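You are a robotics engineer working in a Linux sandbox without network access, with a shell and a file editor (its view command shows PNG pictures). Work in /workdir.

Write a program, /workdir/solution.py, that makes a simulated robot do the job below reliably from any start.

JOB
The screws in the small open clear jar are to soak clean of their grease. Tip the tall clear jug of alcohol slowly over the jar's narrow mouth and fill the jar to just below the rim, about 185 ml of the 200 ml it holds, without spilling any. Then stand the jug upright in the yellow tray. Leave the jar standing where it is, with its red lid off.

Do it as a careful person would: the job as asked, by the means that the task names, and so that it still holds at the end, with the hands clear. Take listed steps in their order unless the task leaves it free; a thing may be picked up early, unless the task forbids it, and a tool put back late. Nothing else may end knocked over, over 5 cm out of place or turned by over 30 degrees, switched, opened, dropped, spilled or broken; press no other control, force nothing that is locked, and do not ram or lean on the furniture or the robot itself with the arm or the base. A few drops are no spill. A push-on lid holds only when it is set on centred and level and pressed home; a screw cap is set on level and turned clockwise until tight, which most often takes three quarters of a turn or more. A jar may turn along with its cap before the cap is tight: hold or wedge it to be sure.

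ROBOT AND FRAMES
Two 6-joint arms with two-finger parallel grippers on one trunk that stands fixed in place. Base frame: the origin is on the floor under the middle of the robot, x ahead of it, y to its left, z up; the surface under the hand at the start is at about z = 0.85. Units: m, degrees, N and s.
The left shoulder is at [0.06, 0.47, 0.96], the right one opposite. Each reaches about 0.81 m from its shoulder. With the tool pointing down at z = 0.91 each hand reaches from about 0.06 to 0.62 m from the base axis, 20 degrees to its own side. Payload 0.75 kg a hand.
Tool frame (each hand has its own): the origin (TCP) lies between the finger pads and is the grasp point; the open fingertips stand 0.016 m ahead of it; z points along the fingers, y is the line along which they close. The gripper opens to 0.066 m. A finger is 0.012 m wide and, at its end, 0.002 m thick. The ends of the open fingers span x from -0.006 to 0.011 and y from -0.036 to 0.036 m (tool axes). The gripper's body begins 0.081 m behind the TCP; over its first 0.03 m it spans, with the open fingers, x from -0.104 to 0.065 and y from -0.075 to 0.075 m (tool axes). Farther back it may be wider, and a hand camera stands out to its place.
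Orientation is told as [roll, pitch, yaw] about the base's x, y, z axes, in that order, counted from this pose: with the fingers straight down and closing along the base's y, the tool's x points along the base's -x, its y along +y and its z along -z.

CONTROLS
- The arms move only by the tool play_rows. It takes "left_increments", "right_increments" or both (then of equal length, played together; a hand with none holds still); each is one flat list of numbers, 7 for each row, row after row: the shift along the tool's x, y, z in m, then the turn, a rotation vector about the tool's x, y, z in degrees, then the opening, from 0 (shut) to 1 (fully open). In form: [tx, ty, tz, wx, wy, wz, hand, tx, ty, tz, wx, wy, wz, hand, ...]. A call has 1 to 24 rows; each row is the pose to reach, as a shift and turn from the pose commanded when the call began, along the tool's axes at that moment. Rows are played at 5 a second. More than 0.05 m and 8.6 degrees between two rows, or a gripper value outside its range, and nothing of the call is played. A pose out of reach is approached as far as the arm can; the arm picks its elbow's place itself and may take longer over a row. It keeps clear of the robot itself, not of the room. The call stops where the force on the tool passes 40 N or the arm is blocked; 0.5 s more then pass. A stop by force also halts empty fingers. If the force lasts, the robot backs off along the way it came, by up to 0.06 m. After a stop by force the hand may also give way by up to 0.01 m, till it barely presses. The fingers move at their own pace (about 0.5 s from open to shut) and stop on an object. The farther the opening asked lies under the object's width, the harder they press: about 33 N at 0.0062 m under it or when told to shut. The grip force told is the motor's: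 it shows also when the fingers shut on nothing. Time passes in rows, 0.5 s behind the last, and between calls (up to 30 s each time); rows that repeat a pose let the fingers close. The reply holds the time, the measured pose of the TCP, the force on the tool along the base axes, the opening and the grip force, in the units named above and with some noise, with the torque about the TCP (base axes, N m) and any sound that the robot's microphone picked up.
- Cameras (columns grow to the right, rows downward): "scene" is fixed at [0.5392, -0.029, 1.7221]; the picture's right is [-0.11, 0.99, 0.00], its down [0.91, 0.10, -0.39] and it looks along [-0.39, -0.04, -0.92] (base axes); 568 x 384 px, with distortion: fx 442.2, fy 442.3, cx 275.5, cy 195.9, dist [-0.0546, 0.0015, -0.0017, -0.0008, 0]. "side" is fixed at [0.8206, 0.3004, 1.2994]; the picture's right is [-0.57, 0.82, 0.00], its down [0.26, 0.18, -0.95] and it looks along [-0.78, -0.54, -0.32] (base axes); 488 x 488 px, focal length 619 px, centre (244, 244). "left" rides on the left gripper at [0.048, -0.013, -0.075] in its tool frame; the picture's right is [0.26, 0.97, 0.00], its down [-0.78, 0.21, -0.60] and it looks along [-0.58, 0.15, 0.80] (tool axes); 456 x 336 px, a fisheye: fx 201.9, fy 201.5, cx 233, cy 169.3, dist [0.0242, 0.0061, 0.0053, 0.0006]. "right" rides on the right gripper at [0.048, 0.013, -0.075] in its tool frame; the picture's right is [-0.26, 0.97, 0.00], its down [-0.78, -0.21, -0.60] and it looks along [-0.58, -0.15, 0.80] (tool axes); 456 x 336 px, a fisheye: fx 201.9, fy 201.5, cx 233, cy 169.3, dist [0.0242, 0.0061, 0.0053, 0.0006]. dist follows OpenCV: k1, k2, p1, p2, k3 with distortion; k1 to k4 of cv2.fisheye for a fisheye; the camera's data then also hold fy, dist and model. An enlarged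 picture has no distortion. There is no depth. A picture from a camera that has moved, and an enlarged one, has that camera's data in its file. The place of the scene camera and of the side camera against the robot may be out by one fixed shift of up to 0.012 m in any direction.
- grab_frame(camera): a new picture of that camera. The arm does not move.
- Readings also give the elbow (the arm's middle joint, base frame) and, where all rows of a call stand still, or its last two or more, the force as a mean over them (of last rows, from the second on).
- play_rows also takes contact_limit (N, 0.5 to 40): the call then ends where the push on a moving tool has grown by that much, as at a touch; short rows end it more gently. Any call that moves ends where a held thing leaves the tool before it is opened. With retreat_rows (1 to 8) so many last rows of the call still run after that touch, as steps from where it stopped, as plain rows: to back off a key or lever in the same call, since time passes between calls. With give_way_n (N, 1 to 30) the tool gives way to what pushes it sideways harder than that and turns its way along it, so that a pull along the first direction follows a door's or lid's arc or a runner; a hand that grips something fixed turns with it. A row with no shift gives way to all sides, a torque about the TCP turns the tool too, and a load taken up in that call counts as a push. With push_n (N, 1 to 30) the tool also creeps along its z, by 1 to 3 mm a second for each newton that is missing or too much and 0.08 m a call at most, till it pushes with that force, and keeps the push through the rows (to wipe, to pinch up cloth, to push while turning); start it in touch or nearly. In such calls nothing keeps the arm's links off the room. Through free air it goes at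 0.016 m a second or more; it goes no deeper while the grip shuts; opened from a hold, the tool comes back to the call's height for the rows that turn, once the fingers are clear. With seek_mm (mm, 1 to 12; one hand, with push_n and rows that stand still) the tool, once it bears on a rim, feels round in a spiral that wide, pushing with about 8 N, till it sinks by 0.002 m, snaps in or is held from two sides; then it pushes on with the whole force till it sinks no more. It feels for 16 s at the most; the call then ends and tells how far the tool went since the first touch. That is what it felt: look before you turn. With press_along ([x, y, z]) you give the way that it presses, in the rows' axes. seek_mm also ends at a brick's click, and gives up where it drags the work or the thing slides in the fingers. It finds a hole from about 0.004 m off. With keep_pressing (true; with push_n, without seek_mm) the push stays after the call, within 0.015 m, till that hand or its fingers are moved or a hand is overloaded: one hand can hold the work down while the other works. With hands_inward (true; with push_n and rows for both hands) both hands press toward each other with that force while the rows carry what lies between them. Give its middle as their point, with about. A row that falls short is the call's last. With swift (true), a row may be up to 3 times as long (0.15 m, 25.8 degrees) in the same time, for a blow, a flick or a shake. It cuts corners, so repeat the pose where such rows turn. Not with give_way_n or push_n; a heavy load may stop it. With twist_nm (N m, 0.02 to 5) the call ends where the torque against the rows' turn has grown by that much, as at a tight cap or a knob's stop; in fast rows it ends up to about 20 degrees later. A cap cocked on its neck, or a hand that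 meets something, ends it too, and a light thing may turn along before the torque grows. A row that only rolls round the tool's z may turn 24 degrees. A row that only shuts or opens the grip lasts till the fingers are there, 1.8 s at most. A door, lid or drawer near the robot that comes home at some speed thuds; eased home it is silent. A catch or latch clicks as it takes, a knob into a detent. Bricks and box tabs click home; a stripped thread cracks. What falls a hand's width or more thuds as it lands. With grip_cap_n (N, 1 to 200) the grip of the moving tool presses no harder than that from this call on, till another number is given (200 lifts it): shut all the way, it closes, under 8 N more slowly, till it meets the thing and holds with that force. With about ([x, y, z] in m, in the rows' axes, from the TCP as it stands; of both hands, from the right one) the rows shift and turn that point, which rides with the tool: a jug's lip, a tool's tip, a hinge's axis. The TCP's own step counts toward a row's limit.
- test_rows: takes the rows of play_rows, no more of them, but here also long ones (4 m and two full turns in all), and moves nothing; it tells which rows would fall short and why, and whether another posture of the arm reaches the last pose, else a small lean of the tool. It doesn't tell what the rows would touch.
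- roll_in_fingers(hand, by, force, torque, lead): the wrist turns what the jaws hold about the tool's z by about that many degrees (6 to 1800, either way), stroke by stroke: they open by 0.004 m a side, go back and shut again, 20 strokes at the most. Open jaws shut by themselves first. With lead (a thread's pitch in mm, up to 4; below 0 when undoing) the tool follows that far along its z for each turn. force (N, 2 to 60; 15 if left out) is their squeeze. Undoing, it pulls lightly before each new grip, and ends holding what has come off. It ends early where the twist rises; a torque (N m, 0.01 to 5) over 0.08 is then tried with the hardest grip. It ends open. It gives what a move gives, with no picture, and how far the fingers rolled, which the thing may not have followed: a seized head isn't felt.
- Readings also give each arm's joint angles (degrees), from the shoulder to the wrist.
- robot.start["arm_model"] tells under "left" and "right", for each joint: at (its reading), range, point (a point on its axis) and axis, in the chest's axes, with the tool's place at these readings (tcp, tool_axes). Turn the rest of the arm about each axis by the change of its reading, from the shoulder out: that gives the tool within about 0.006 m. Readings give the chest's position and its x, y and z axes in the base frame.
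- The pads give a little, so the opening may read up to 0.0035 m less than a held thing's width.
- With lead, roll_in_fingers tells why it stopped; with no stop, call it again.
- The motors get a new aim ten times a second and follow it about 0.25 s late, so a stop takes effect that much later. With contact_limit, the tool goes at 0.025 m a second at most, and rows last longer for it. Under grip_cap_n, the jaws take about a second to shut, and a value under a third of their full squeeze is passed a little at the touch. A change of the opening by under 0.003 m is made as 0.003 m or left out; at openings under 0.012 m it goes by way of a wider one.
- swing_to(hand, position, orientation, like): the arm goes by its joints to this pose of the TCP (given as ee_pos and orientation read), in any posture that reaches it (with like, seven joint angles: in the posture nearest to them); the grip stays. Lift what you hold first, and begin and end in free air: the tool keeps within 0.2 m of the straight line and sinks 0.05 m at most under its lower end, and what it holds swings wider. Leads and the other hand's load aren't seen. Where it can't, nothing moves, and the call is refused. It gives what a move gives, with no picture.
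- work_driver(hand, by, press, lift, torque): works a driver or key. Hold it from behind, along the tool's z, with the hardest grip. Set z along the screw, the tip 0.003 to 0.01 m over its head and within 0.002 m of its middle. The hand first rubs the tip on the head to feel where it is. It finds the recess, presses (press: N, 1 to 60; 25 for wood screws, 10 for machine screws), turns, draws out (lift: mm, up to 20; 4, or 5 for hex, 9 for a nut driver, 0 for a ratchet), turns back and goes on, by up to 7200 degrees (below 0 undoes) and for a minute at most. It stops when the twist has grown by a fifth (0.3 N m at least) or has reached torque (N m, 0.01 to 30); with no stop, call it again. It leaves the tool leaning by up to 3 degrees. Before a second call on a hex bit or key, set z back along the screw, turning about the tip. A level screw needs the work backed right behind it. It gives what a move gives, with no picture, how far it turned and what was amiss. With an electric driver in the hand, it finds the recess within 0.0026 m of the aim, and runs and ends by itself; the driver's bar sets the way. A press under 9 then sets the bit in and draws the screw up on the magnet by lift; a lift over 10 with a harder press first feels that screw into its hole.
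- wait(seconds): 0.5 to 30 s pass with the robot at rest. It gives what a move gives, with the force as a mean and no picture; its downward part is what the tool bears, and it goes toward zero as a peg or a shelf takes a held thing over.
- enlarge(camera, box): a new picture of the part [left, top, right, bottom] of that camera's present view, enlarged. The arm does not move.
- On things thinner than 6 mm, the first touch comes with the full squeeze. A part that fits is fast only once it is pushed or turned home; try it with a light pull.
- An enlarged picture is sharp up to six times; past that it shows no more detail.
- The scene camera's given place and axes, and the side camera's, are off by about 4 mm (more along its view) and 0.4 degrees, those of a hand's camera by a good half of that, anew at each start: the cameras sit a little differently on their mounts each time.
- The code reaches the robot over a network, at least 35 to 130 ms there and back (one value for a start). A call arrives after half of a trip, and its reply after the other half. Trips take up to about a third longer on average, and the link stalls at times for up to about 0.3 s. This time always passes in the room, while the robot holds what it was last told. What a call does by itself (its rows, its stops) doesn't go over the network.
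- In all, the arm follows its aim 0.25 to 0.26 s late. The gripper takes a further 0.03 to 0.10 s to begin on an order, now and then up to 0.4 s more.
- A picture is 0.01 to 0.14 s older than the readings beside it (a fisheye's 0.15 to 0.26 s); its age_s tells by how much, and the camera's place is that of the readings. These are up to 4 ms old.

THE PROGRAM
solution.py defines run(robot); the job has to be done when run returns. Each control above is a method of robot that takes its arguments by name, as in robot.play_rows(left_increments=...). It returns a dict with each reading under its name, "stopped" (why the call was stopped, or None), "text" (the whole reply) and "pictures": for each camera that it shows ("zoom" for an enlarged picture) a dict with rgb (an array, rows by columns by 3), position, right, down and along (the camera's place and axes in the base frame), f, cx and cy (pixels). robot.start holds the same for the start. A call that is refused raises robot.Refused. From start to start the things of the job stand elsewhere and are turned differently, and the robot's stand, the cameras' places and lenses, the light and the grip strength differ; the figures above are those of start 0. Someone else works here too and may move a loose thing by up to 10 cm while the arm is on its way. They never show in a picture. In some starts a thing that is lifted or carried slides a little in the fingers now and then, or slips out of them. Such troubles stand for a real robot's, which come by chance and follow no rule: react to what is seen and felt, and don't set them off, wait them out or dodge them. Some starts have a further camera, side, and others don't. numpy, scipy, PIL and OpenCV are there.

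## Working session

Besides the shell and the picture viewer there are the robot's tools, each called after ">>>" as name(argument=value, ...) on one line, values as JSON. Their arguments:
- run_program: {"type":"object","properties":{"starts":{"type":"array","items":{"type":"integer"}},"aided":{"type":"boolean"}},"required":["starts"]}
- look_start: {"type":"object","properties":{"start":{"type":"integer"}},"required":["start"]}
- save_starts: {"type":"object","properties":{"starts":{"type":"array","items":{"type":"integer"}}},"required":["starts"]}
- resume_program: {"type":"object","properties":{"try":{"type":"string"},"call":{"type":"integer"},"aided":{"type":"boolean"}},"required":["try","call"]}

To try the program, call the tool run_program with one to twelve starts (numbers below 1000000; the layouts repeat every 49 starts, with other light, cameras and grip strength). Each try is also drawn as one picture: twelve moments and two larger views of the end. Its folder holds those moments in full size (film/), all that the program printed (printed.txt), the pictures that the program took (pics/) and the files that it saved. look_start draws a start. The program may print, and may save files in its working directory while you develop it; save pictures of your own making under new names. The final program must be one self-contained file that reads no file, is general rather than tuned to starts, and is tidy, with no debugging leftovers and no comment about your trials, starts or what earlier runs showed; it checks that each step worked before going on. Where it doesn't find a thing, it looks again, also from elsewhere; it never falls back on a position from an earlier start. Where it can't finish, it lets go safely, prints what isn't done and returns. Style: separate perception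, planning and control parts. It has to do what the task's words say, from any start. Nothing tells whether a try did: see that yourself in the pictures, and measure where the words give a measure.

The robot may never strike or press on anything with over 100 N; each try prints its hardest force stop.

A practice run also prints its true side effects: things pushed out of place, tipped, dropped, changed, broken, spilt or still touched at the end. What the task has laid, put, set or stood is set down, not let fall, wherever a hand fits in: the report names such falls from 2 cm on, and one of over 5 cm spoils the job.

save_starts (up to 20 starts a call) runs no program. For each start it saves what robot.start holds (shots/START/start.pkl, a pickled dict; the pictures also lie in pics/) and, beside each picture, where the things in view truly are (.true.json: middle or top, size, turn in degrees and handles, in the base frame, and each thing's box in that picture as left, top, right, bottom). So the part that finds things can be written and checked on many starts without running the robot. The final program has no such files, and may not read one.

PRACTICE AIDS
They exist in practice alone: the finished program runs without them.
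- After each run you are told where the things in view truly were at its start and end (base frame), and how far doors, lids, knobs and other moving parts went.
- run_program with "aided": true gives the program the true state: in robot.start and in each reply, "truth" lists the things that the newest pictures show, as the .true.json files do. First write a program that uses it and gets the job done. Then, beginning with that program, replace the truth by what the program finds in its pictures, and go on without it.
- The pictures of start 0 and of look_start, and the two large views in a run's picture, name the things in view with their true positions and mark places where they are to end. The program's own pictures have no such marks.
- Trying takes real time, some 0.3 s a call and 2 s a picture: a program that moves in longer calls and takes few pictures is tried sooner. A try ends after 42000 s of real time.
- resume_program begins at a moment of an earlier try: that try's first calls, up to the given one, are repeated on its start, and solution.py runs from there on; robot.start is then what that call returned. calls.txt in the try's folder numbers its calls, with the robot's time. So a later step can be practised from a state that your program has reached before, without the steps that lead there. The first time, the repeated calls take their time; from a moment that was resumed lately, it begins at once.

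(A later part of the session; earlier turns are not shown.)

View /workdir/my/a.png

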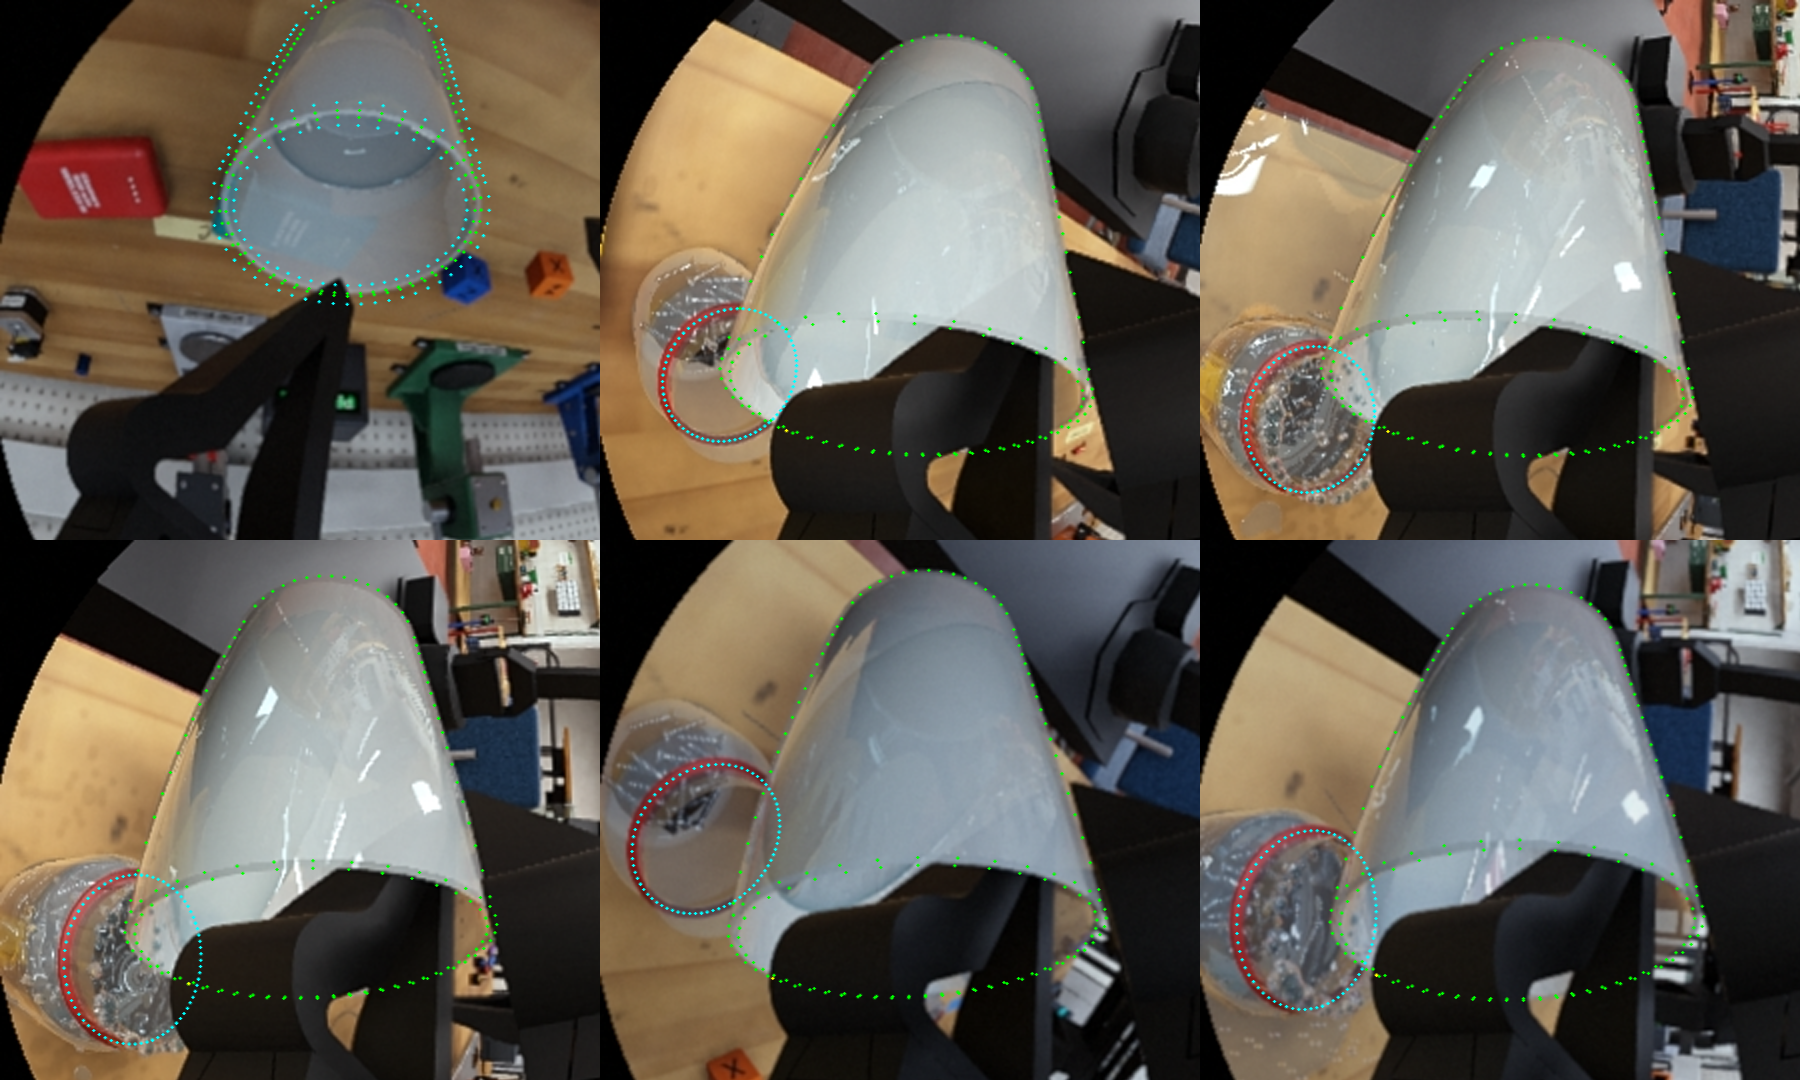

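```bash
cd /workdir; ls -la . src exp tools my runs; wc -l src/*.py exp/*.py tools/*.py
```

```text
.:
total 68
drwxr-xr-x 10 agent agent  4096 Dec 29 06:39 .
drwxr-xr-x 22 root  root   4096 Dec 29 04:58 ..
drwxr-xr-x  2 agent agent  4096 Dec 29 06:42 exp
drwxr-xr-x  2 agent agent  4096 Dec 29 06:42 my
drwxr-xr-x  2 agent agent  4096 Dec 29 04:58 pics
drwxr-xr-x  7 agent agent  4096 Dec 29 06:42 runs
drwxr-xr-x 41 agent agent  4096 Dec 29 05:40 shots
-rw-r--r--  1 agent agent 26781 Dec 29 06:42 solution.py
drwxr-xr-x  2 agent agent  4096 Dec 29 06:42 src
drwxr-xr-x  3 agent agent  4096 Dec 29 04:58 start0
drwxr-xr-x  2 agent agent  4096 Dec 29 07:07 tools

exp:
total 36
drwxr-xr-x  2 agent agent 4096 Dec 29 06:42 .
drwxr-xr-x 10 agent agent 4096 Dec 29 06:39 ..
-rw-r--r--  1 agent agent 5332 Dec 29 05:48 base.py
-rw-r--r--  1 agent agent  706 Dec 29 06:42 dev.py
-rw-r--r--  1 agent agent 1060 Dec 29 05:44 e1.py
-rw-r--r--  1 agent agent 2850 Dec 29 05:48 e2.py
-rw-r--r--  1 agent agent 4907 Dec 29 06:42 e3.py

my:
total 8768
drwxr-xr-x  2 agent agent    4096 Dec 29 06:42 .
drwxr-xr-x 10 agent agent    4096 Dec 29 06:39 ..
-rw-r--r--  1 agent agent 2341460 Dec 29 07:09 a.png
-rw-r--r--  1 agent agent 3015128 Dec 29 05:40 m1.png
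-rw-r--r--  1 agent agent 3595790 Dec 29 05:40 m2.png
-rw-r--r--  1 agent agent    1884 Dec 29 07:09 t1.py
-rw-r--r--  1 agent agent     988 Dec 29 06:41 t2.py
-rw-r--r--  1 agent agent     503 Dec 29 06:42 t3.py

runs:
total 28
drwxr-xr-x  7 agent agent 4096 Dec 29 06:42 .
drwxr-xr-x 10 agent agent 4096 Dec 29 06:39 ..
drwxr-xr-x  4 agent agent 4096 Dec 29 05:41 003_start6
drwxr-xr-x  4 agent agent 4096 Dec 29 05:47 004_start0
drwxr-xr-x  4 agent agent 4096 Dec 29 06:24 005_start0
drwxr-xr-x  4 agent agent 4096 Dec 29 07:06 006_start0
drwxr-xr-x  4 agent agent 4096 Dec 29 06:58 006_start49

src:
total 36
drwxr-xr-x  2 agent agent  4096 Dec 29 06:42 .
drwxr-xr-x 10 agent agent  4096 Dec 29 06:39 ..
-rw-r--r--  1 agent agent  2426 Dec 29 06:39 a_geometry.py
-rw-r--r--  1 agent agent 12151 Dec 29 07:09 b_fit.py
-rw-r--r--  1 agent agent  1179 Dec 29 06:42 c_liquid.py
-rw-r--r--  1 agent agent  2689 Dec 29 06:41 e_kinematics.py
-rw-r--r--  1 agent agent  3987 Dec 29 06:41 g_arm.py

tools:
total 32
drwxr-xr-x  2 agent agent 4096 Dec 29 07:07 .
drwxr-xr-x 10 agent agent 4096 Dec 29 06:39 ..
-rw-r--r--  1 agent agent  952 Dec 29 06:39 lib.py
-rw-r--r--  1 agent agent  642 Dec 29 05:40 list.py
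-rw-r--r--  1 agent agent  528 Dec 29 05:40 mont.py
-rw-r--r--  1 agent agent 1127 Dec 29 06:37 pic.py
-rw-r--r--  1 agent agent  816 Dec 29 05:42 tile.py
-rw-r--r--  1 agent agent  471 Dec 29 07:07 zooms.py
   86 src/a_geometry.py
  249 src/b_fit.py
   27 src/c_liquid.py
   48 src/e_kinematics.py
   87 src/g_arm.py
   97 exp/base.py
   15 exp/dev.py
   16 exp/e1.py
   48 exp/e2.py
   76 exp/e3.py
   15 tools/lib.py
    9 tools/list.py
   15 tools/mont.py
   20 tools/pic.py
   17 tools/tile.py
   10 tools/zooms.py
  835 total
```

```bash
cd /workdir; cat src/a_geometry.py src/b_fit.py
```

```text
"""Fill the screw jar with alcohol from the jug, then stand the jug in the yellow tray."""
import cv2
import numpy as np
from scipy.spatial.transform import Rotation

# ---------------------------------------------------------------- the things (metres)

TABLE_Z = 0.85
JUG_HEIGHT, JUG_RIM_R, JUG_FOOT_R, JUG_WALL = 0.120, 0.041, 0.036, 0.002
JAR_HEIGHT, JAR_BODY_R, JAR_NECK_R = 0.0825, 0.033, 0.025
RING_HEIGHT, RING_R = 0.067, 0.0265
TRAY_SIZE, TRAY_HEIGHT, TRAY_FLOOR = (0.20, 0.14), 0.030, 0.003

# ---------------------------------------------------------------- geometry

UP = np.array([0.0, 0.0, 1.0])
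TOOL_DOWN = np.diag([-1.0, 1.0, -1.0])


def unit(v):
    v = np.asarray(v, float)
    return v / (np.linalg.norm(v, axis=-1, keepdims=True) + 1e-12)


def level(v):
    """The horizontal direction of a vector."""
    return unit([v[0], v[1], 0.0])


def heading(degrees):
    return np.array([np.cos(np.radians(degrees)), np.sin(np.radians(degrees)), 0.0])


def azimuth(v):
    return float(np.degrees(np.arctan2(v[1], v[0])))


def angle_between(a, b):
    return float(np.degrees(np.arccos(np.clip(unit(a) @ unit(b), -1, 1))))


def turn(axis, degrees):
    return Rotation.from_rotvec(unit(axis) * np.radians(degrees)).as_matrix()


def turn_onto(a, b):
    """The least rotation that takes direction a to direction b."""
    return turn(np.cross(a, b), angle_between(a, b))


def pose(R, p):
    T = np.eye(4)
    T[:3, :3], T[:3, 3] = R, p
    return T


def inverse(T):
    return pose(T[:3, :3].T, -T[:3, :3].T @ T[:3, 3])


def shifted(T, d):
    return pose(T[:3, :3], T[:3, 3] + d)


def apply(T, p):
    return np.asarray(p) @ T[:3, :3].T + T[:3, 3]


def blend(A, B, s):
    w = Rotation.from_matrix(A[:3, :3].T @ B[:3, :3]).as_rotvec()
    return pose(A[:3, :3] @ Rotation.from_rotvec(w * s).as_matrix(), (1 - s) * A[:3, 3] + s * B[:3, 3])


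def separation(A, B):
    """Distance (m) and angle (degrees) between two poses."""
    angle = Rotation.from_matrix(A[:3, :3].T @ B[:3, :3]).magnitude()
    return float(np.linalg.norm(A[:3, 3] - B[:3, 3])), float(np.degrees(angle))


def spokes(axis, count, first=None):
    """Unit vectors evenly spaced round an axis."""
    first = np.array([1.0, 0.1, 0.0]) if first is None else first
    a = unit(first - (first @ axis) * axis)
    t = np.linspace(0, 2 * np.pi, count, endpoint=False)[:, None]
    return np.cos(t) * a + np.sin(t) * np.cross(axis, a)


# ---------------------------------------------------------------- perception: pictures and outline fits

class View:
    """One picture with its camera model."""

    def __init__(self, picture):
        self.rgb = np.asarray(picture["rgb"], np.float32)
        self.height, self.width = self.rgb.shape[:2]
        self.position = np.asarray(picture["position"], float)
        self.axes = unit(np.array([picture["right"], picture["down"], picture["along"]], float))
        self.f = np.array([picture["f"], picture.get("fy") or picture["f"]], float)
        self.centre = np.array([picture["cx"], picture["cy"]], float)
        self.dist = picture.get("dist")
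        self.fisheye = picture.get("model") == "fisheye"

    def project(self, points):
        c = (np.asarray(points, float) - self.position) @ self.axes.T
        xy, z = c[..., :2], c[..., 2:]
        if self.fisheye:
            r = np.linalg.norm(xy, axis=-1, keepdims=True) + 1e-12
            a = np.arctan2(r, z)
            k, a2 = self.dist, a * a
            xy = xy / r * a * (1 + a2 * (k[0] + a2 * (k[1] + a2 * (k[2] + a2 * k[3]))))
        else:
            xy = xy / np.maximum(z, 1e-4)
            if self.dist is not None:
                k1, k2, p1, p2, k3 = self.dist
                x, y = xy[..., 0], xy[..., 1]
                r2 = np.minimum(x * x + y * y, 2.0)
                g = 1 + r2 * (k1 + r2 * (k2 + r2 * k3))
                xy = np.stack([x * g + 2 * p1 * x * y + p2 * (r2 + 2 * x * x),
                               y * g + p1 * (r2 + 2 * y * y) + 2 * p2 * x * y], -1)
        return xy * self.f + self.centre

    def pixels_per_metre(self, point):
        return float(self.f[0] / np.linalg.norm(np.asarray(point) - self.position))

    def inside(self, uv, margin=1.0):
        return ((uv > margin) & (uv < np.array([self.width, self.height]) - margin)).all(-1)

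    def redness(self):
        r, g, b = np.moveaxis(cv2.GaussianBlur(self.rgb, (0, 0), 0.6), -1, 0)
        return np.clip((r - g - np.maximum(g - b, 0)) / (r + g + b + 30), 0, 1)

    def lit(self):
        """1 where the picture shows something other than the black robot or the lens's dark border."""
        brightest = cv2.GaussianBlur(self.rgb.max(-1), (0, 0), 1.0)
        mask = (brightest > 0.3 * np.percentile(brightest, 85)).astype(np.uint8)
        return mask.astype(np.float32)


def sample(image, uv):
    """Image values at continuous pixel positions of any shape; zero outside."""
    flat = np.clip(uv.reshape(-1, 2) - 0.5, -9, 9999).astype(np.float32)
    count, width = len(flat), 1024
    flat = np.concatenate([flat, np.zeros((-count % width, 2), np.float32)]).reshape(-1, width, 2)
    values = cv2.remap(image, flat, None, cv2.INTER_LINEAR)
    return values.reshape((-1,) + image.shape[2:])[:count].reshape(uv.shape[:-1] + image.shape[2:])


def trace(view, points, tangents):
    """Pixel positions and unit normals of a space curve."""
    uv = view.project(points)
    t = unit(view.project(points + 1e-4 * tangents) - uv)
    return uv, np.stack([t[..., 1], -t[..., 0]], -1)


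def edge_response(image, uv, normals, offsets, half=0.8):
    """Strength of a colour step across a curve, at each offset from it."""
    at = uv[..., None, :] + normals[..., None, :] * offsets[:, None]
    step = normals[..., None, :] * half
    return np.linalg.norm(sample(image, at + step) - sample(image, at - step), axis=-1)


def line_response(image, uv, normals, offsets, half):
    """By how much a thin line along a curve exceeds both its sides, at each offset from it."""
    at = uv[..., None, :] + normals[..., None, :] * offsets[:, None]
    step = normals[..., None, :] * half
    return np.maximum(sample(image, at) - np.maximum(sample(image, at + step), sample(image, at - step)), 0)


def moved_circle(centre, axis, x):
    """A centre and an axis after a shift x[:3] and a lean x[3:]."""
    a, b = spokes(axis, 4)[:2]
    return centre + x[:3], unit(axis + x[3] * a + x[4] * b)


def fit_outline(view, centre, axis, curves, respond, widths, spread):
    """Pulls a round thing's outline onto the picture.

    curves(centre, axis) gives points and tangents; respond(uv, normals, offsets) gives the evidence (0..1)
    beside them; widths are the capture ranges in pixels, coarse to fine; spread is the doubt about the given
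    centre (m) and axis (rad). Returns the centre, the axis and each point's evidence.
    """
    x = np.zeros(5)
    prior = 1 / np.array([spread[0]] * 3 + [spread[1]] * 2) ** 2
    for width in np.repeat(widths, 4):
        uv, normals = trace(view, *curves(*moved_circle(centre, axis, x)))
        offsets = np.linspace(-2.5, 2.5, 21) * width
        pull = respond(uv, normals, offsets) ** 2 * np.exp(-0.5 * (offsets / width) ** 2)
        miss = (pull * offsets).sum(1) / (pull.sum(1) + 1e-9)
        weight = pull.max(1) / (0.5 * width + 0.5) ** 2
        J = np.stack([((view.project(curves(*moved_circle(centre, axis, x + 1e-4 * e))[0]) - uv) * normals).sum(1)
                      for e in np.eye(5)], 1) / 1e-4
        x += np.linalg.solve(J.T * weight @ J + np.diag(prior), J.T @ (weight * miss) * 1.3 - prior * x)
    centre, axis = moved_circle(centre, axis, x)
    uv, normals = trace(view, *curves(centre, axis))
    return centre, axis, respond(uv, normals, np.array([-0.7, 0, 0.7]) * widths[-1]).max(1)


def placed_scores(view, placed, tangents, respond):
    """The mean evidence for each of many placings of one curve."""
    return np.concatenate([respond(*trace(view, part, tangents), np.zeros(1))[..., 0].mean(1)
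                           for part in np.array_split(placed, 1 + len(placed) // 2000)])


def distinct_best(scores, places, count, apart):
    """Indices of the highest scores whose places lie apart."""
    scores, found = scores.copy(), []
    for _ in range(count):
        found.append(int(scores.argmax()))
        scores[np.linalg.norm(places - places[found[-1]], axis=1) <= apart] = -np.inf
    return found


def sight_grid(view, point, across, along, step):
    """Shifts of a point, finely spaced across the line of sight and coarsely along it."""
    sight = unit(point - view.position)
    a, b = spokes(sight, 4, view.axes[0])[:2]
    s = np.arange(-int(across / step), int(across / step) + 1) * step
    d = np.arange(-int(along / step / 4), int(along / step / 4) + 1) * step * 4
    grid = np.stack(np.meshgrid(s, s, d), -1).reshape(-1, 3)
    return grid[np.hypot(grid[:, 0], grid[:, 1]) <= across] @ np.array([a, b, sight])


# ---------------------------------------------------------------- perception: the jar's red ring

def ring_curve(centre, axis):
    s = spokes(axis, 72)
    return centre + RING_R * s, np.cross(axis, s)


def ring_evidence(view, scale, blur=0.0):
    red = view.redness()
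    if blur > 0.3:
        red = cv2.GaussianBlur(red, (0, 0), blur)
    half = max(0.0035 * scale, 2.0) + blur
    return lambda uv, normals, offsets: np.tanh(line_response(red, uv, normals, offsets, half) / 0.08)


def fit_ring(view, guess, axis=UP, across=0.0, along=0.0, lean=0.003):
    """The centre and axis of the jar's ring near a guess, and the share of the ring that is seen."""
    scale = view.pixels_per_metre(guess)
    if across:
        step = max(0.002, across / 22)
        coarse = ring_evidence(view, scale, 0.4 * step * scale)
        points, tangents = ring_curve(guess, axis)
        shifts = sight_grid(view, guess, across, along, step)
        guess = guess + shifts[placed_scores(view, points[::2] + shifts[:, None], tangents[::2], coarse).argmax()]
        scale = view.pixels_per_metre(guess)
    widths = np.maximum(np.array([0.003, 0.002, 0.0015]) * scale, 1.0)
    centre, axis, seen = fit_outline(view, guess, axis, ring_curve, ring_evidence(view, scale), widths,
                                     (max(along, 0.01), lean))
    return centre, axis, float((seen > 0.4).mean())


# ---------------------------------------------------------------- perception: the jug

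RIM_POINTS, SIDE_POINTS, FOOT_POINTS = 48, 18, 16


def jug_curves(eye, centre, axis):
    """Both edges of the jug's rim, its two sides and the near edge of its foot, as seen from eye.

    Each curve runs so that its normal in the picture points away from the jug's wall.
    """
    towards = eye - centre
    above = towards @ axis
    out = unit(towards - above * axis)
    side = np.cross(axis, out)
    slope = (JUG_RIM_R - JUG_FOOT_R) / JUG_HEIGHT
    graze = np.arccos(np.clip((JUG_RIM_R + above * slope) / (towards @ out + 1e-9), -1, 0.98))
    s = spokes(axis, RIM_POINTS, out)
    round_rim = np.cross(s, axis) * np.sign(above)
    points = [centre + JUG_RIM_R * s, centre + (JUG_RIM_R - JUG_WALL) * s]
    tangents = [round_rim, -round_rim]
    depth = np.linspace(0.04, 0.96, SIDE_POINTS)[:, None] * JUG_HEIGHT
    for sign in (1, -1):
        n = np.cos(graze) * out + sign * np.sin(graze) * side
        points.append(centre - depth * axis + (JUG_RIM_R - depth * slope) * n)
        tangents.append(np.tile(-sign * (axis + slope * n), (SIDE_POINTS, 1)))
    a = np.linspace(-0.85, 0.85, FOOT_POINTS)[:, None] * graze
    n = np.cos(a) * out + np.sin(a) * side
    points.append(centre - (JUG_HEIGHT - 0.001) * axis + JUG_FOOT_R * n)
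    tangents.append(np.cross(n, axis))
    return np.concatenate(points), np.concatenate(tangents)


def jug_evidence(view, blur=0.7):
    """Colour steps along a curve, where the side towards the jug's wall is not the black robot."""
    image = np.log(cv2.GaussianBlur(view.rgb, (0, 0), blur) + 20)
    tint = image - 0.6 * image.mean(-1, keepdims=True)
    lit = view.lit()

    def respond(uv, normals, offsets):
        across = edge_response(tint, uv, normals, offsets, blur)
        at = uv[..., None, :] + normals[..., None, :] * offsets[:, None]
        lengthwise = edge_response(tint, at, normals[..., None, ::-1] * [1, -1], np.zeros(1), blur)[..., 0]
        step = np.maximum(across - lengthwise, 0)
        return step / (step + 0.04) * sample(lit, at - 1.5 * normals[..., None, :]) * view.inside(at, 2)
    return respond


def refine_jug(view, starts, spread):
    """The best of the fits from several (centre, axis): these two, and the share of the outline that is seen."""
    respond = jug_evidence(view)
    widths = np.maximum(np.array([0.002, 0.001, 0.0005]) * view.pixels_per_metre(starts[0][0]), 0.8)
    fits = [fit_outline(view, centre, axis, lambda c, a: jug_curves(view.position, c, a), respond, widths, spread)
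            for centre, axis in starts]
    centre, axis, seen = max(fits, key=lambda fit: fit[2].mean())
    return centre, axis, float(seen.mean())


def fit_jug(view, guess, axis=UP, across=0.01, along=0.01, lean=0.1):
    """The standing jug near a guess at the centre of its rim."""
    step = max(0.0015, across / 16)
    coarse = jug_evidence(view, max(0.7, 0.5 * step * view.pixels_per_metre(guess)))
    points, tangents = jug_curves(view.position, guess, axis)
    shifts = sight_grid(view, guess, across, along, step)
    scores = placed_scores(view, points[::2] + shifts[:, None], tangents[::2], coarse)
    return refine_jug(view, [(guess + shifts[i], axis) for i in distinct_best(scores, shifts, 4, 0.005)],
                      (max(along, 0.01), lean))


def track_jug(view, centre, axis, grip, reach=9.0):
    """The held jug, which may have turned about the grip by up to reach degrees or slid along its axis."""
    angles = np.arange(-reach, reach + 0.1, 2.25)
    moves = np.stack(np.meshgrid(angles, angles, angles[::2], [0, -3, -6]), -1).reshape(-1, 4)
    a, b = spokes(axis, 4)[:2]
    turns = Rotation.from_rotvec(moves[:, :3] @ np.array([a, b, axis]), degrees=True).as_matrix()
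    slides = moves[:, 3:] * 0.001 * axis
    points, tangents = jug_curves(view.position, centre, axis)
    placed = grip + slides[:, None] + (points[::2] - grip) @ turns.transpose(0, 2, 1)
    scores = placed_scores(view, placed, tangents[::2], jug_evidence(view, 1.6))
    starts = [(grip + slides[i] + turns[i] @ (centre - grip), turns[i] @ axis)
              for i in distinct_best(scores, moves, 2, 4.6)]
    return refine_jug(view, [(centre, axis)] + starts, (0.006, 0.08))
```

```bash
cd /workdir; cat src/c_liquid.py src/e_kinematics.py src/g_arm.py exp/dev.py exp/e3.py
```

```text
# ---------------------------------------------------------------- perception: liquid levels

JUG_DEPTH = 0.116


def jug_bore(depth):
    """The jug's inner radius at a depth below its rim."""
    return JUG_RIM_R - JUG_WALL - (JUG_RIM_R - JUG_FOOT_R) * depth / JUG_HEIGHT


def jug_volume(depth):
    """Millilitres in the upright jug when the surface lies at this depth below the rim."""
    a, b = jug_bore(depth), jug_bore(JUG_DEPTH)
    return 1e6 * np.pi * (JUG_DEPTH - depth) * (a * a + a * b + b * b) / 3


def jug_surface_scores(view, centre, axis, depths):
    """For each depth, how well the edge of a liquid surface there shows in the upright jug."""
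    image = np.log(cv2.GaussianBlur(view.rgb, (0, 0), 0.8) + 20)
    s = spokes(axis, 90)
    points = centre - depths[:, None, None] * axis + jug_bore(depths)[:, None, None] * s
    uv, normals = trace(view, points, np.cross(axis, s))
    outward = normals * np.sign(((uv - uv.mean(1, keepdims=True)) * normals).sum(-1, keepdims=True))
    darker_inside = (sample(image, uv + 1.2 * outward) - sample(image, uv - 1.2 * outward))[..., 0]
    return (np.tanh(darker_inside / 0.06) * sample(view.lit(), uv)).mean(1)


# ---------------------------------------------------------------- planning: the arms' geometry

class Linkage:
    """Closed-form kinematics of one arm: waist, shoulder, elbow, forearm roll, wrist bend, wrist turn (radians)."""

    def __init__(self, start, name):
        model = start["arm_model"][name]
        points = np.array(model["point"])
        self.name = name
        self.shoulder = np.array(start["chest position"]) + points[1]
        self.upper = float(np.linalg.norm(points[3] - points[1]))
        self.fore = float(np.linalg.norm(points[5] - points[3]))
        self.hand = float(np.linalg.norm(np.array(model["tcp"]) - points[5]))

    def wrist(self, T):
        return T[:3, 3] - self.hand * T[:3, 2]

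    def joints(self, T):
        d = self.wrist(T) - self.shoulder
        span = np.linalg.norm(d)
        waist = np.arctan2(d[1], d[0])
        elbow = np.arccos(np.clip((span ** 2 - self.upper ** 2 - self.fore ** 2) / (2 * self.upper * self.fore), -1, 1))
        shoulder = np.arccos(d[2] / span) - np.arctan2(self.fore * np.sin(elbow), self.upper + self.fore * np.cos(elbow))
        out, left = np.array([np.cos(waist), np.sin(waist), 0]), np.array([-np.sin(waist), np.cos(waist), 0])
        forearm = np.sin(shoulder + elbow) * out + np.cos(shoulder + elbow) * UP
        y, z = T[:3, 1], T[:3, 2]
        hinge = unit(np.cross(forearm, z))
        return np.array([waist, shoulder, elbow, np.arctan2(np.cross(left, hinge) @ forearm, left @ hinge),
                         np.arccos(np.clip(forearm @ z, -1, 1)), np.arctan2(np.cross(hinge, y) @ z, hinge @ y)])

    def tool(self, q):
        waist, shoulder, elbow, roll, bend, twist = q
        out, left = np.array([np.cos(waist), np.sin(waist), 0]), np.array([-np.sin(waist), np.cos(waist), 0])
        upper = np.sin(shoulder) * out + np.cos(shoulder) * UP
        forearm = np.sin(shoulder + elbow) * out + np.cos(shoulder + elbow) * UP
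        hinge = np.cos(roll) * left + np.sin(roll) * np.cross(forearm, left)
        z = np.cos(bend) * forearm + np.sin(bend) * np.cross(hinge, forearm)
        y = np.cos(twist) * hinge + np.sin(twist) * np.cross(z, hinge)
        return pose(np.column_stack([np.cross(y, z), y, z]),
                    self.shoulder + self.upper * upper + self.fore * forearm + self.hand * z)

    def ease(self, T):
        """How far a pose stays inside the arm's limits, in degrees; below zero it is not to be used."""
        waist, shoulder, elbow, roll, bend, twist = np.degrees(self.joints(T))
        return min(elbow - 22, 150 - elbow, 74 - shoulder, shoulder + 45, 118 - bend, bend - 15,
                   130 - abs(roll), 150 - abs(twist), 130 - abs(waist))


# ---------------------------------------------------------------- control: one arm

ROWS_PER_SECOND, ROWS_PER_CALL = 5, 24
JOINT_PLAY = np.radians([0.2, 1.0, 0.4, 0.35, 0.35, 0.4])


class Arm:
    """Moves one arm along tool poses, leading each joint by what its friction and load hold back."""

    def __init__(self, robot, name):
        self.robot, self.name = robot, name
        self.links = Linkage(robot.start, name)
        self.opening = 1.0
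        self.take_reading(robot.start)
        self.command = self.pose.copy()
        self.sag = np.radians([0.0, -0.7, 0.0, 0.0, 0.0, 0.0])
        self.play = JOINT_PLAY.copy()

    def take_reading(self, reply):
        R = Rotation.from_euler("xyz", reply[self.name + "_orientation"], degrees=True).as_matrix()
        self.pose = pose(R @ TOOL_DOWN, reply[self.name + "_ee_pos"])
        self.gap = reply[self.name + "_finger_gap"]
        self.force = np.array(reply[self.name + "_contact_force"])
        self.time = reply["t"]

    def rows(self, commands):
        """The flat list of increments that leads from the present command through these."""
        back, flat = inverse(self.command), []
        for T in commands:
            D = back @ T
            flat += [*D[:3, 3], *Rotation.from_matrix(D[:3, :3]).as_rotvec(degrees=True), self.opening]
        return [float(x) for x in flat]

    def lead(self, poses):
        """The commands under which the tool should pass through these poses, and each joint's last sense."""
        held = self.links.joints(self.pose)
        offset = np.clip(self.links.joints(self.command) - held, self.sag - self.play, self.sag + self.play)
        commands, sense = [], np.zeros(6)
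        for T in poses:
            wanted = self.links.joints(T)
            moving = np.abs(wanted - held) > np.radians(0.06)
            sense = np.where(moving, np.sign(wanted - held), sense)
            aim = np.where(sense != 0, self.sag + sense * self.play, offset)
            offset = offset + np.clip(aim - offset, -np.radians(1.3), np.radians(1.3))
            held = np.where(moving, wanted, held)
            commands.append(self.links.tool(held + offset))
        return commands, sense

    def learn(self, before, sense):
        """Updates each joint's sag from how far it trails its command."""
        now = self.links.joints(self.pose)
        lag = self.links.joints(self.command) - now
        slid = (np.abs(now - before) > np.radians(0.15)) & (sense != 0)
        self.sag = np.where(slid, lag - sense * self.play, np.clip(self.sag, lag - self.play, lag + self.play))

    def follow(self, poses, **options):
        """Plays one pose a row; returns why the arm stopped short, or None."""
        for first in range(0, len(poses), ROWS_PER_CALL):
            before = self.links.joints(self.pose)
            commands, sense = self.lead(poses[first:first + ROWS_PER_CALL])
            reply = self.robot.play_rows(**{self.name + "_increments": self.rows(commands)}, **options)
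            self.take_reading(reply)
            if reply["stopped"]:
                self.command = self.links.tool(self.links.joints(self.pose) + self.sag)
                return reply["stopped"]
            self.command = commands[-1]
            self.learn(before, sense)
        return None

    def move(self, T, speed=0.12, rate=25.0, **options):
        """A straight, eased move."""
        distance, angle = separation(self.pose, T)
        count = max(2, int(np.ceil(1.5 * ROWS_PER_SECOND * max(distance / speed, angle / rate))))
        return self.follow([blend(self.pose, T, s) for s in eased(count)], **options)

    def grip(self, opening):
        self.opening = opening
        self.take_reading(self.robot.play_rows(**{self.name + "_increments": self.rows([self.command] * 3)}))

    def look(self):
        return View(self.robot.grab_frame(camera=self.name)["pictures"][self.name])


def eased(count):
    return 0.5 - 0.5 * np.cos(np.pi * np.arange(1, count + 1) / count)


import time as _time, pickle as _pickle
np.set_printoptions(precision=4,suppress=True,linewidth=160)
class Logged:
    def __init__(s,robot): s._r=robot;s.start=robot.start;s.Refused=robot.Refused;s.n=0;s.t0=_time.time();s.f=open('timing.txt','w');s.last=robot.start
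    def __getattr__(s,k):
        def call(**kw):
            t=_time.time();r=getattr(s._r,k)(**kw);s.n+=1;s.last=r
            s.f.write(f"{s.n} {k} {kw.get('camera','')} t={r.get('t')} real={_time.time()-t:.1f} total={_time.time()-s.t0:.0f}\n");s.f.flush()
            return r
        return call
def thing(r,name):
    for t in r.get('truth',[]):
        if t['name']==name: return t
def mm(v): return np.round(np.asarray(v)*1000,1)
def grasp_pose(c,up,hd,side,lean,depth=0.016):
    t=heading(hd);y=np.cross(UP,t);n=-side*y
    z=-UP*np.cos(np.radians(lean))+t*np.sin(np.radians(lean))
    R=turn(np.cross(UP,n),2.4)@np.column_stack([np.cross(y,z),y,z]);A=turn_onto(UP,up)
    return pose(A@R,c+A@(n*(0.040-depth*0.042)-UP*depth))
def look_pose(cam,target,name):
    a=unit(np.array(target)-cam);y=unit(np.cross(UP,a));z=turn(y,36)@a
    R=np.column_stack([np.cross(y,z),y,z]);o=np.array([0.048,-0.013 if name=='left' else 0.013,-0.075])
    return pose(R,cam-R@o)
def vcap(th):
    d=np.linspace(0,JUG_DEPTH,200);r=jug_bore(d);a=np.clip((r[0]-d/np.tan(np.radians(th)))/r,-1,1)
    return np.trapezoid(r*r*(np.arccos(a)-a*np.sqrt(1-a*a)),d)*1e6
def tilt_for(V):
    t=np.arange(20,88,0.5);return float(np.interp(-V,[-vcap(a) for a in t],t))
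def zoom(robot,cam,v,X,half):
    u=v.project(X);h=half*v.pixels_per_metre(X)
    u=np.clip(u,h,np.array([v.width,v.height])-h)
    return View(robot.enlarge(camera=cam,box=[int(u[0]-h),int(u[1]-h),int(u[0]+h),int(u[1]+h)])['pictures']['zoom'])
def run(robot):
    robot=Logged(robot);s=robot.start
    first=abs(s['pictures']['scene']['position'][0]-0.5392)<1e-3
    RATE=1.5 if first else 3.0
    jug=np.array(thing(s,'alcohol jug')['centre'])+[0,0,0.06];ring=np.array(thing(s,'screw jar')['centre']);ring[2]=0.917
    H=Arm(robot,'right');O=Arm(robot,'left')
    def say(tag,T):
        print(tag,'t',H.time,'err',mm(H.pose[:3,3]-T[:3,3]),'%.1f'%separation(H.pose,T)[1],'sag',np.round(np.degrees(H.sag),1))
    O.move(look_pose(ring+[0,0.22,0.10],ring,'left'),0.25,40)
    vo=O.look();ro,ao,q=fit_ring(vo,ring,UP,0.04,0.03,0.1);print('obs ring',mm(ro-ring),ao,q)
    z=zoom(robot,'left',vo,ro,0.06);ro,ao,q=fit_ring(z,ro,ao,0.004,0.01,0.1);print('obs ring',mm(ro-ring),ao,q)
    hd=azimuth(jug-H.links.shoulder)
    T=shifted(grasp_pose(jug,UP,hd,-1,30),[0,0,0.06]);H.move(T,0.2,35);say('above',T)
    v=H.look();c,a,q1,q2=fit_jug(v,jug,UP,0.02,0.02);print('jug',mm(c-jug),a,q1,q2)
    d=np.arange(0.02,0.1,0.0005);sc=jug_surface_scores(v,c,a,d);V0=jug_volume(d[sc.argmax()]);print('V0',V0,sc.max())
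    up=a
    T=grasp_pose(c,a,hd,-1,30);H.move(T,0.08);say('at',T)
    held=inverse(H.pose)@pose(turn_onto(UP,a),c)
    H.grip(0.0);print('gap',H.gap)
    T=shifted(H.pose,[0,0,0.06]);H.move(T,0.05);say('lift',T)
    v=H.look();J=H.pose@held;c,a,q1,q2=fit_jug(v,J[:3,3],J[:3,2],0.008,0.008);print('in hand',mm(c-J[:3,3]),a,q1,q2,thing(robot.last,'alcohol jug'))
    x=c-H.pose[:3,3];x=unit(x-(x@a)*a);held=inverse(H.pose)@pose(np.column_stack([x,np.cross(a,x),a]),c)
    A=turn_onto(UP,up);p=A@heading(-25);l=np.cross(up,p)
    def tool(th,f,h):
        R=turn(l,th)@np.column_stack([p,l,up]);L=ring+f*p+(0.0155+h)*up
        return pose(R,L-R[:,0]*JUG_RIM_R)@inverse(held)
    def height(th,f,c=0.005):
        al=np.radians(90-th-2.4);return (0.025+f)*np.tan(al)+c/np.cos(al)
    def state():
        J=H.pose@held;a=J[:3,2];L=J[:3,3]+JUG_RIM_R*unit(-up+(a@up)*a);d=L-ring
        return 'tilt %.1f lip'%angle_between(a,up),mm([d@p,d@l,d@up-0.0155])
    T=tool(0,-0.06,0.145);H.move(shifted(H.pose,[0,0,0.05]),0.08);H.move(T,0.12);say('near',T)
    T=tool(30,-0.045,0.07);H.move(T,0.08,20);say('30',T)
    v=H.look();r,n,q=fit_ring(v,ring,up,0.025,0.025,0.1);print('ring',mm(r-ring),n,q);ring=fit_ring(v,r,up)[0]
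    F=0.005;t1=tilt_for(V0)-5;tend=tilt_for(V0-160)+1.5;print('start',t1,'end',tend)
    T=tool(t1-3,F,height(t1-3,F)+0.012);H.move(T,0.06,12);say('over',T)
    v=H.look();r,n,q=fit_ring(v,ring,up,0.006,0.008);print('ring',mm(r-ring),q);ring=r;print(state())
    T=tool(t1,F,height(t1,F));H.move(T,0.03,6);say('low',T)
    v=H.look();r,n,q=fit_ring(v,ring,up);print('ring',mm(r-ring),q);ring=r;print(state())
    zoom(robot,'left',vo,ro,0.06)
    th=t1
    while th<tend-0.05:
        n=7;nx=min(tend,th+RATE*2.0);P=[tool(a,F,height(a,F)) for a in np.linspace(th,nx,n+1)[1:]];th=nx
        H.follow(P);print(H.time,'aim %.1f'%th,mm(height(th,F)),state())
        zoom(robot,'left',vo,ro,0.06)
    for k in range(3):
        H.take_reading(robot.wait(seconds=1.5));zoom(robot,'left',vo,ro,0.06)
        v=H.look();r,n,q=fit_ring(v,ring,up);print('ring',mm(r-ring),q);ring=r;print(H.time,state(),thing(robot.last,'alcohol jug')['tilt'])
        if k<2:
            P=[tool(a,F,height(a,F)) for a in np.linspace(th,th+1.2,4)[1:]];th+=1.2;H.follow(P)
    H.follow([tool(a,F,height(a,F)) for a in th-12*eased(4)]);print(H.time,state())
    zoom(robot,'left',vo,ro,0.06)
    H.move(tool(0,-0.06,0.145),0.12,40)
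    zoom(robot,'left',vo,ro,0.06);zoom(robot,'left',vo,ro,0.04)
    vs=View(s['pictures']['side'])
    if vs.inside(vs.project(ring)): zoom(robot,'side',vs,ring,0.05)
    v=H.look();J=H.pose@held;c,a,q1,q2=fit_jug(v,J[:3,3],J[:3,2],0.008,0.008);print('in hand',mm(c-J[:3,3]),a,J[:3,2],q1,q2)
    sc=jug_surface_scores(v,c,a,d);print('V1',jug_volume(d[sc.argmax()]),sc.max())
```

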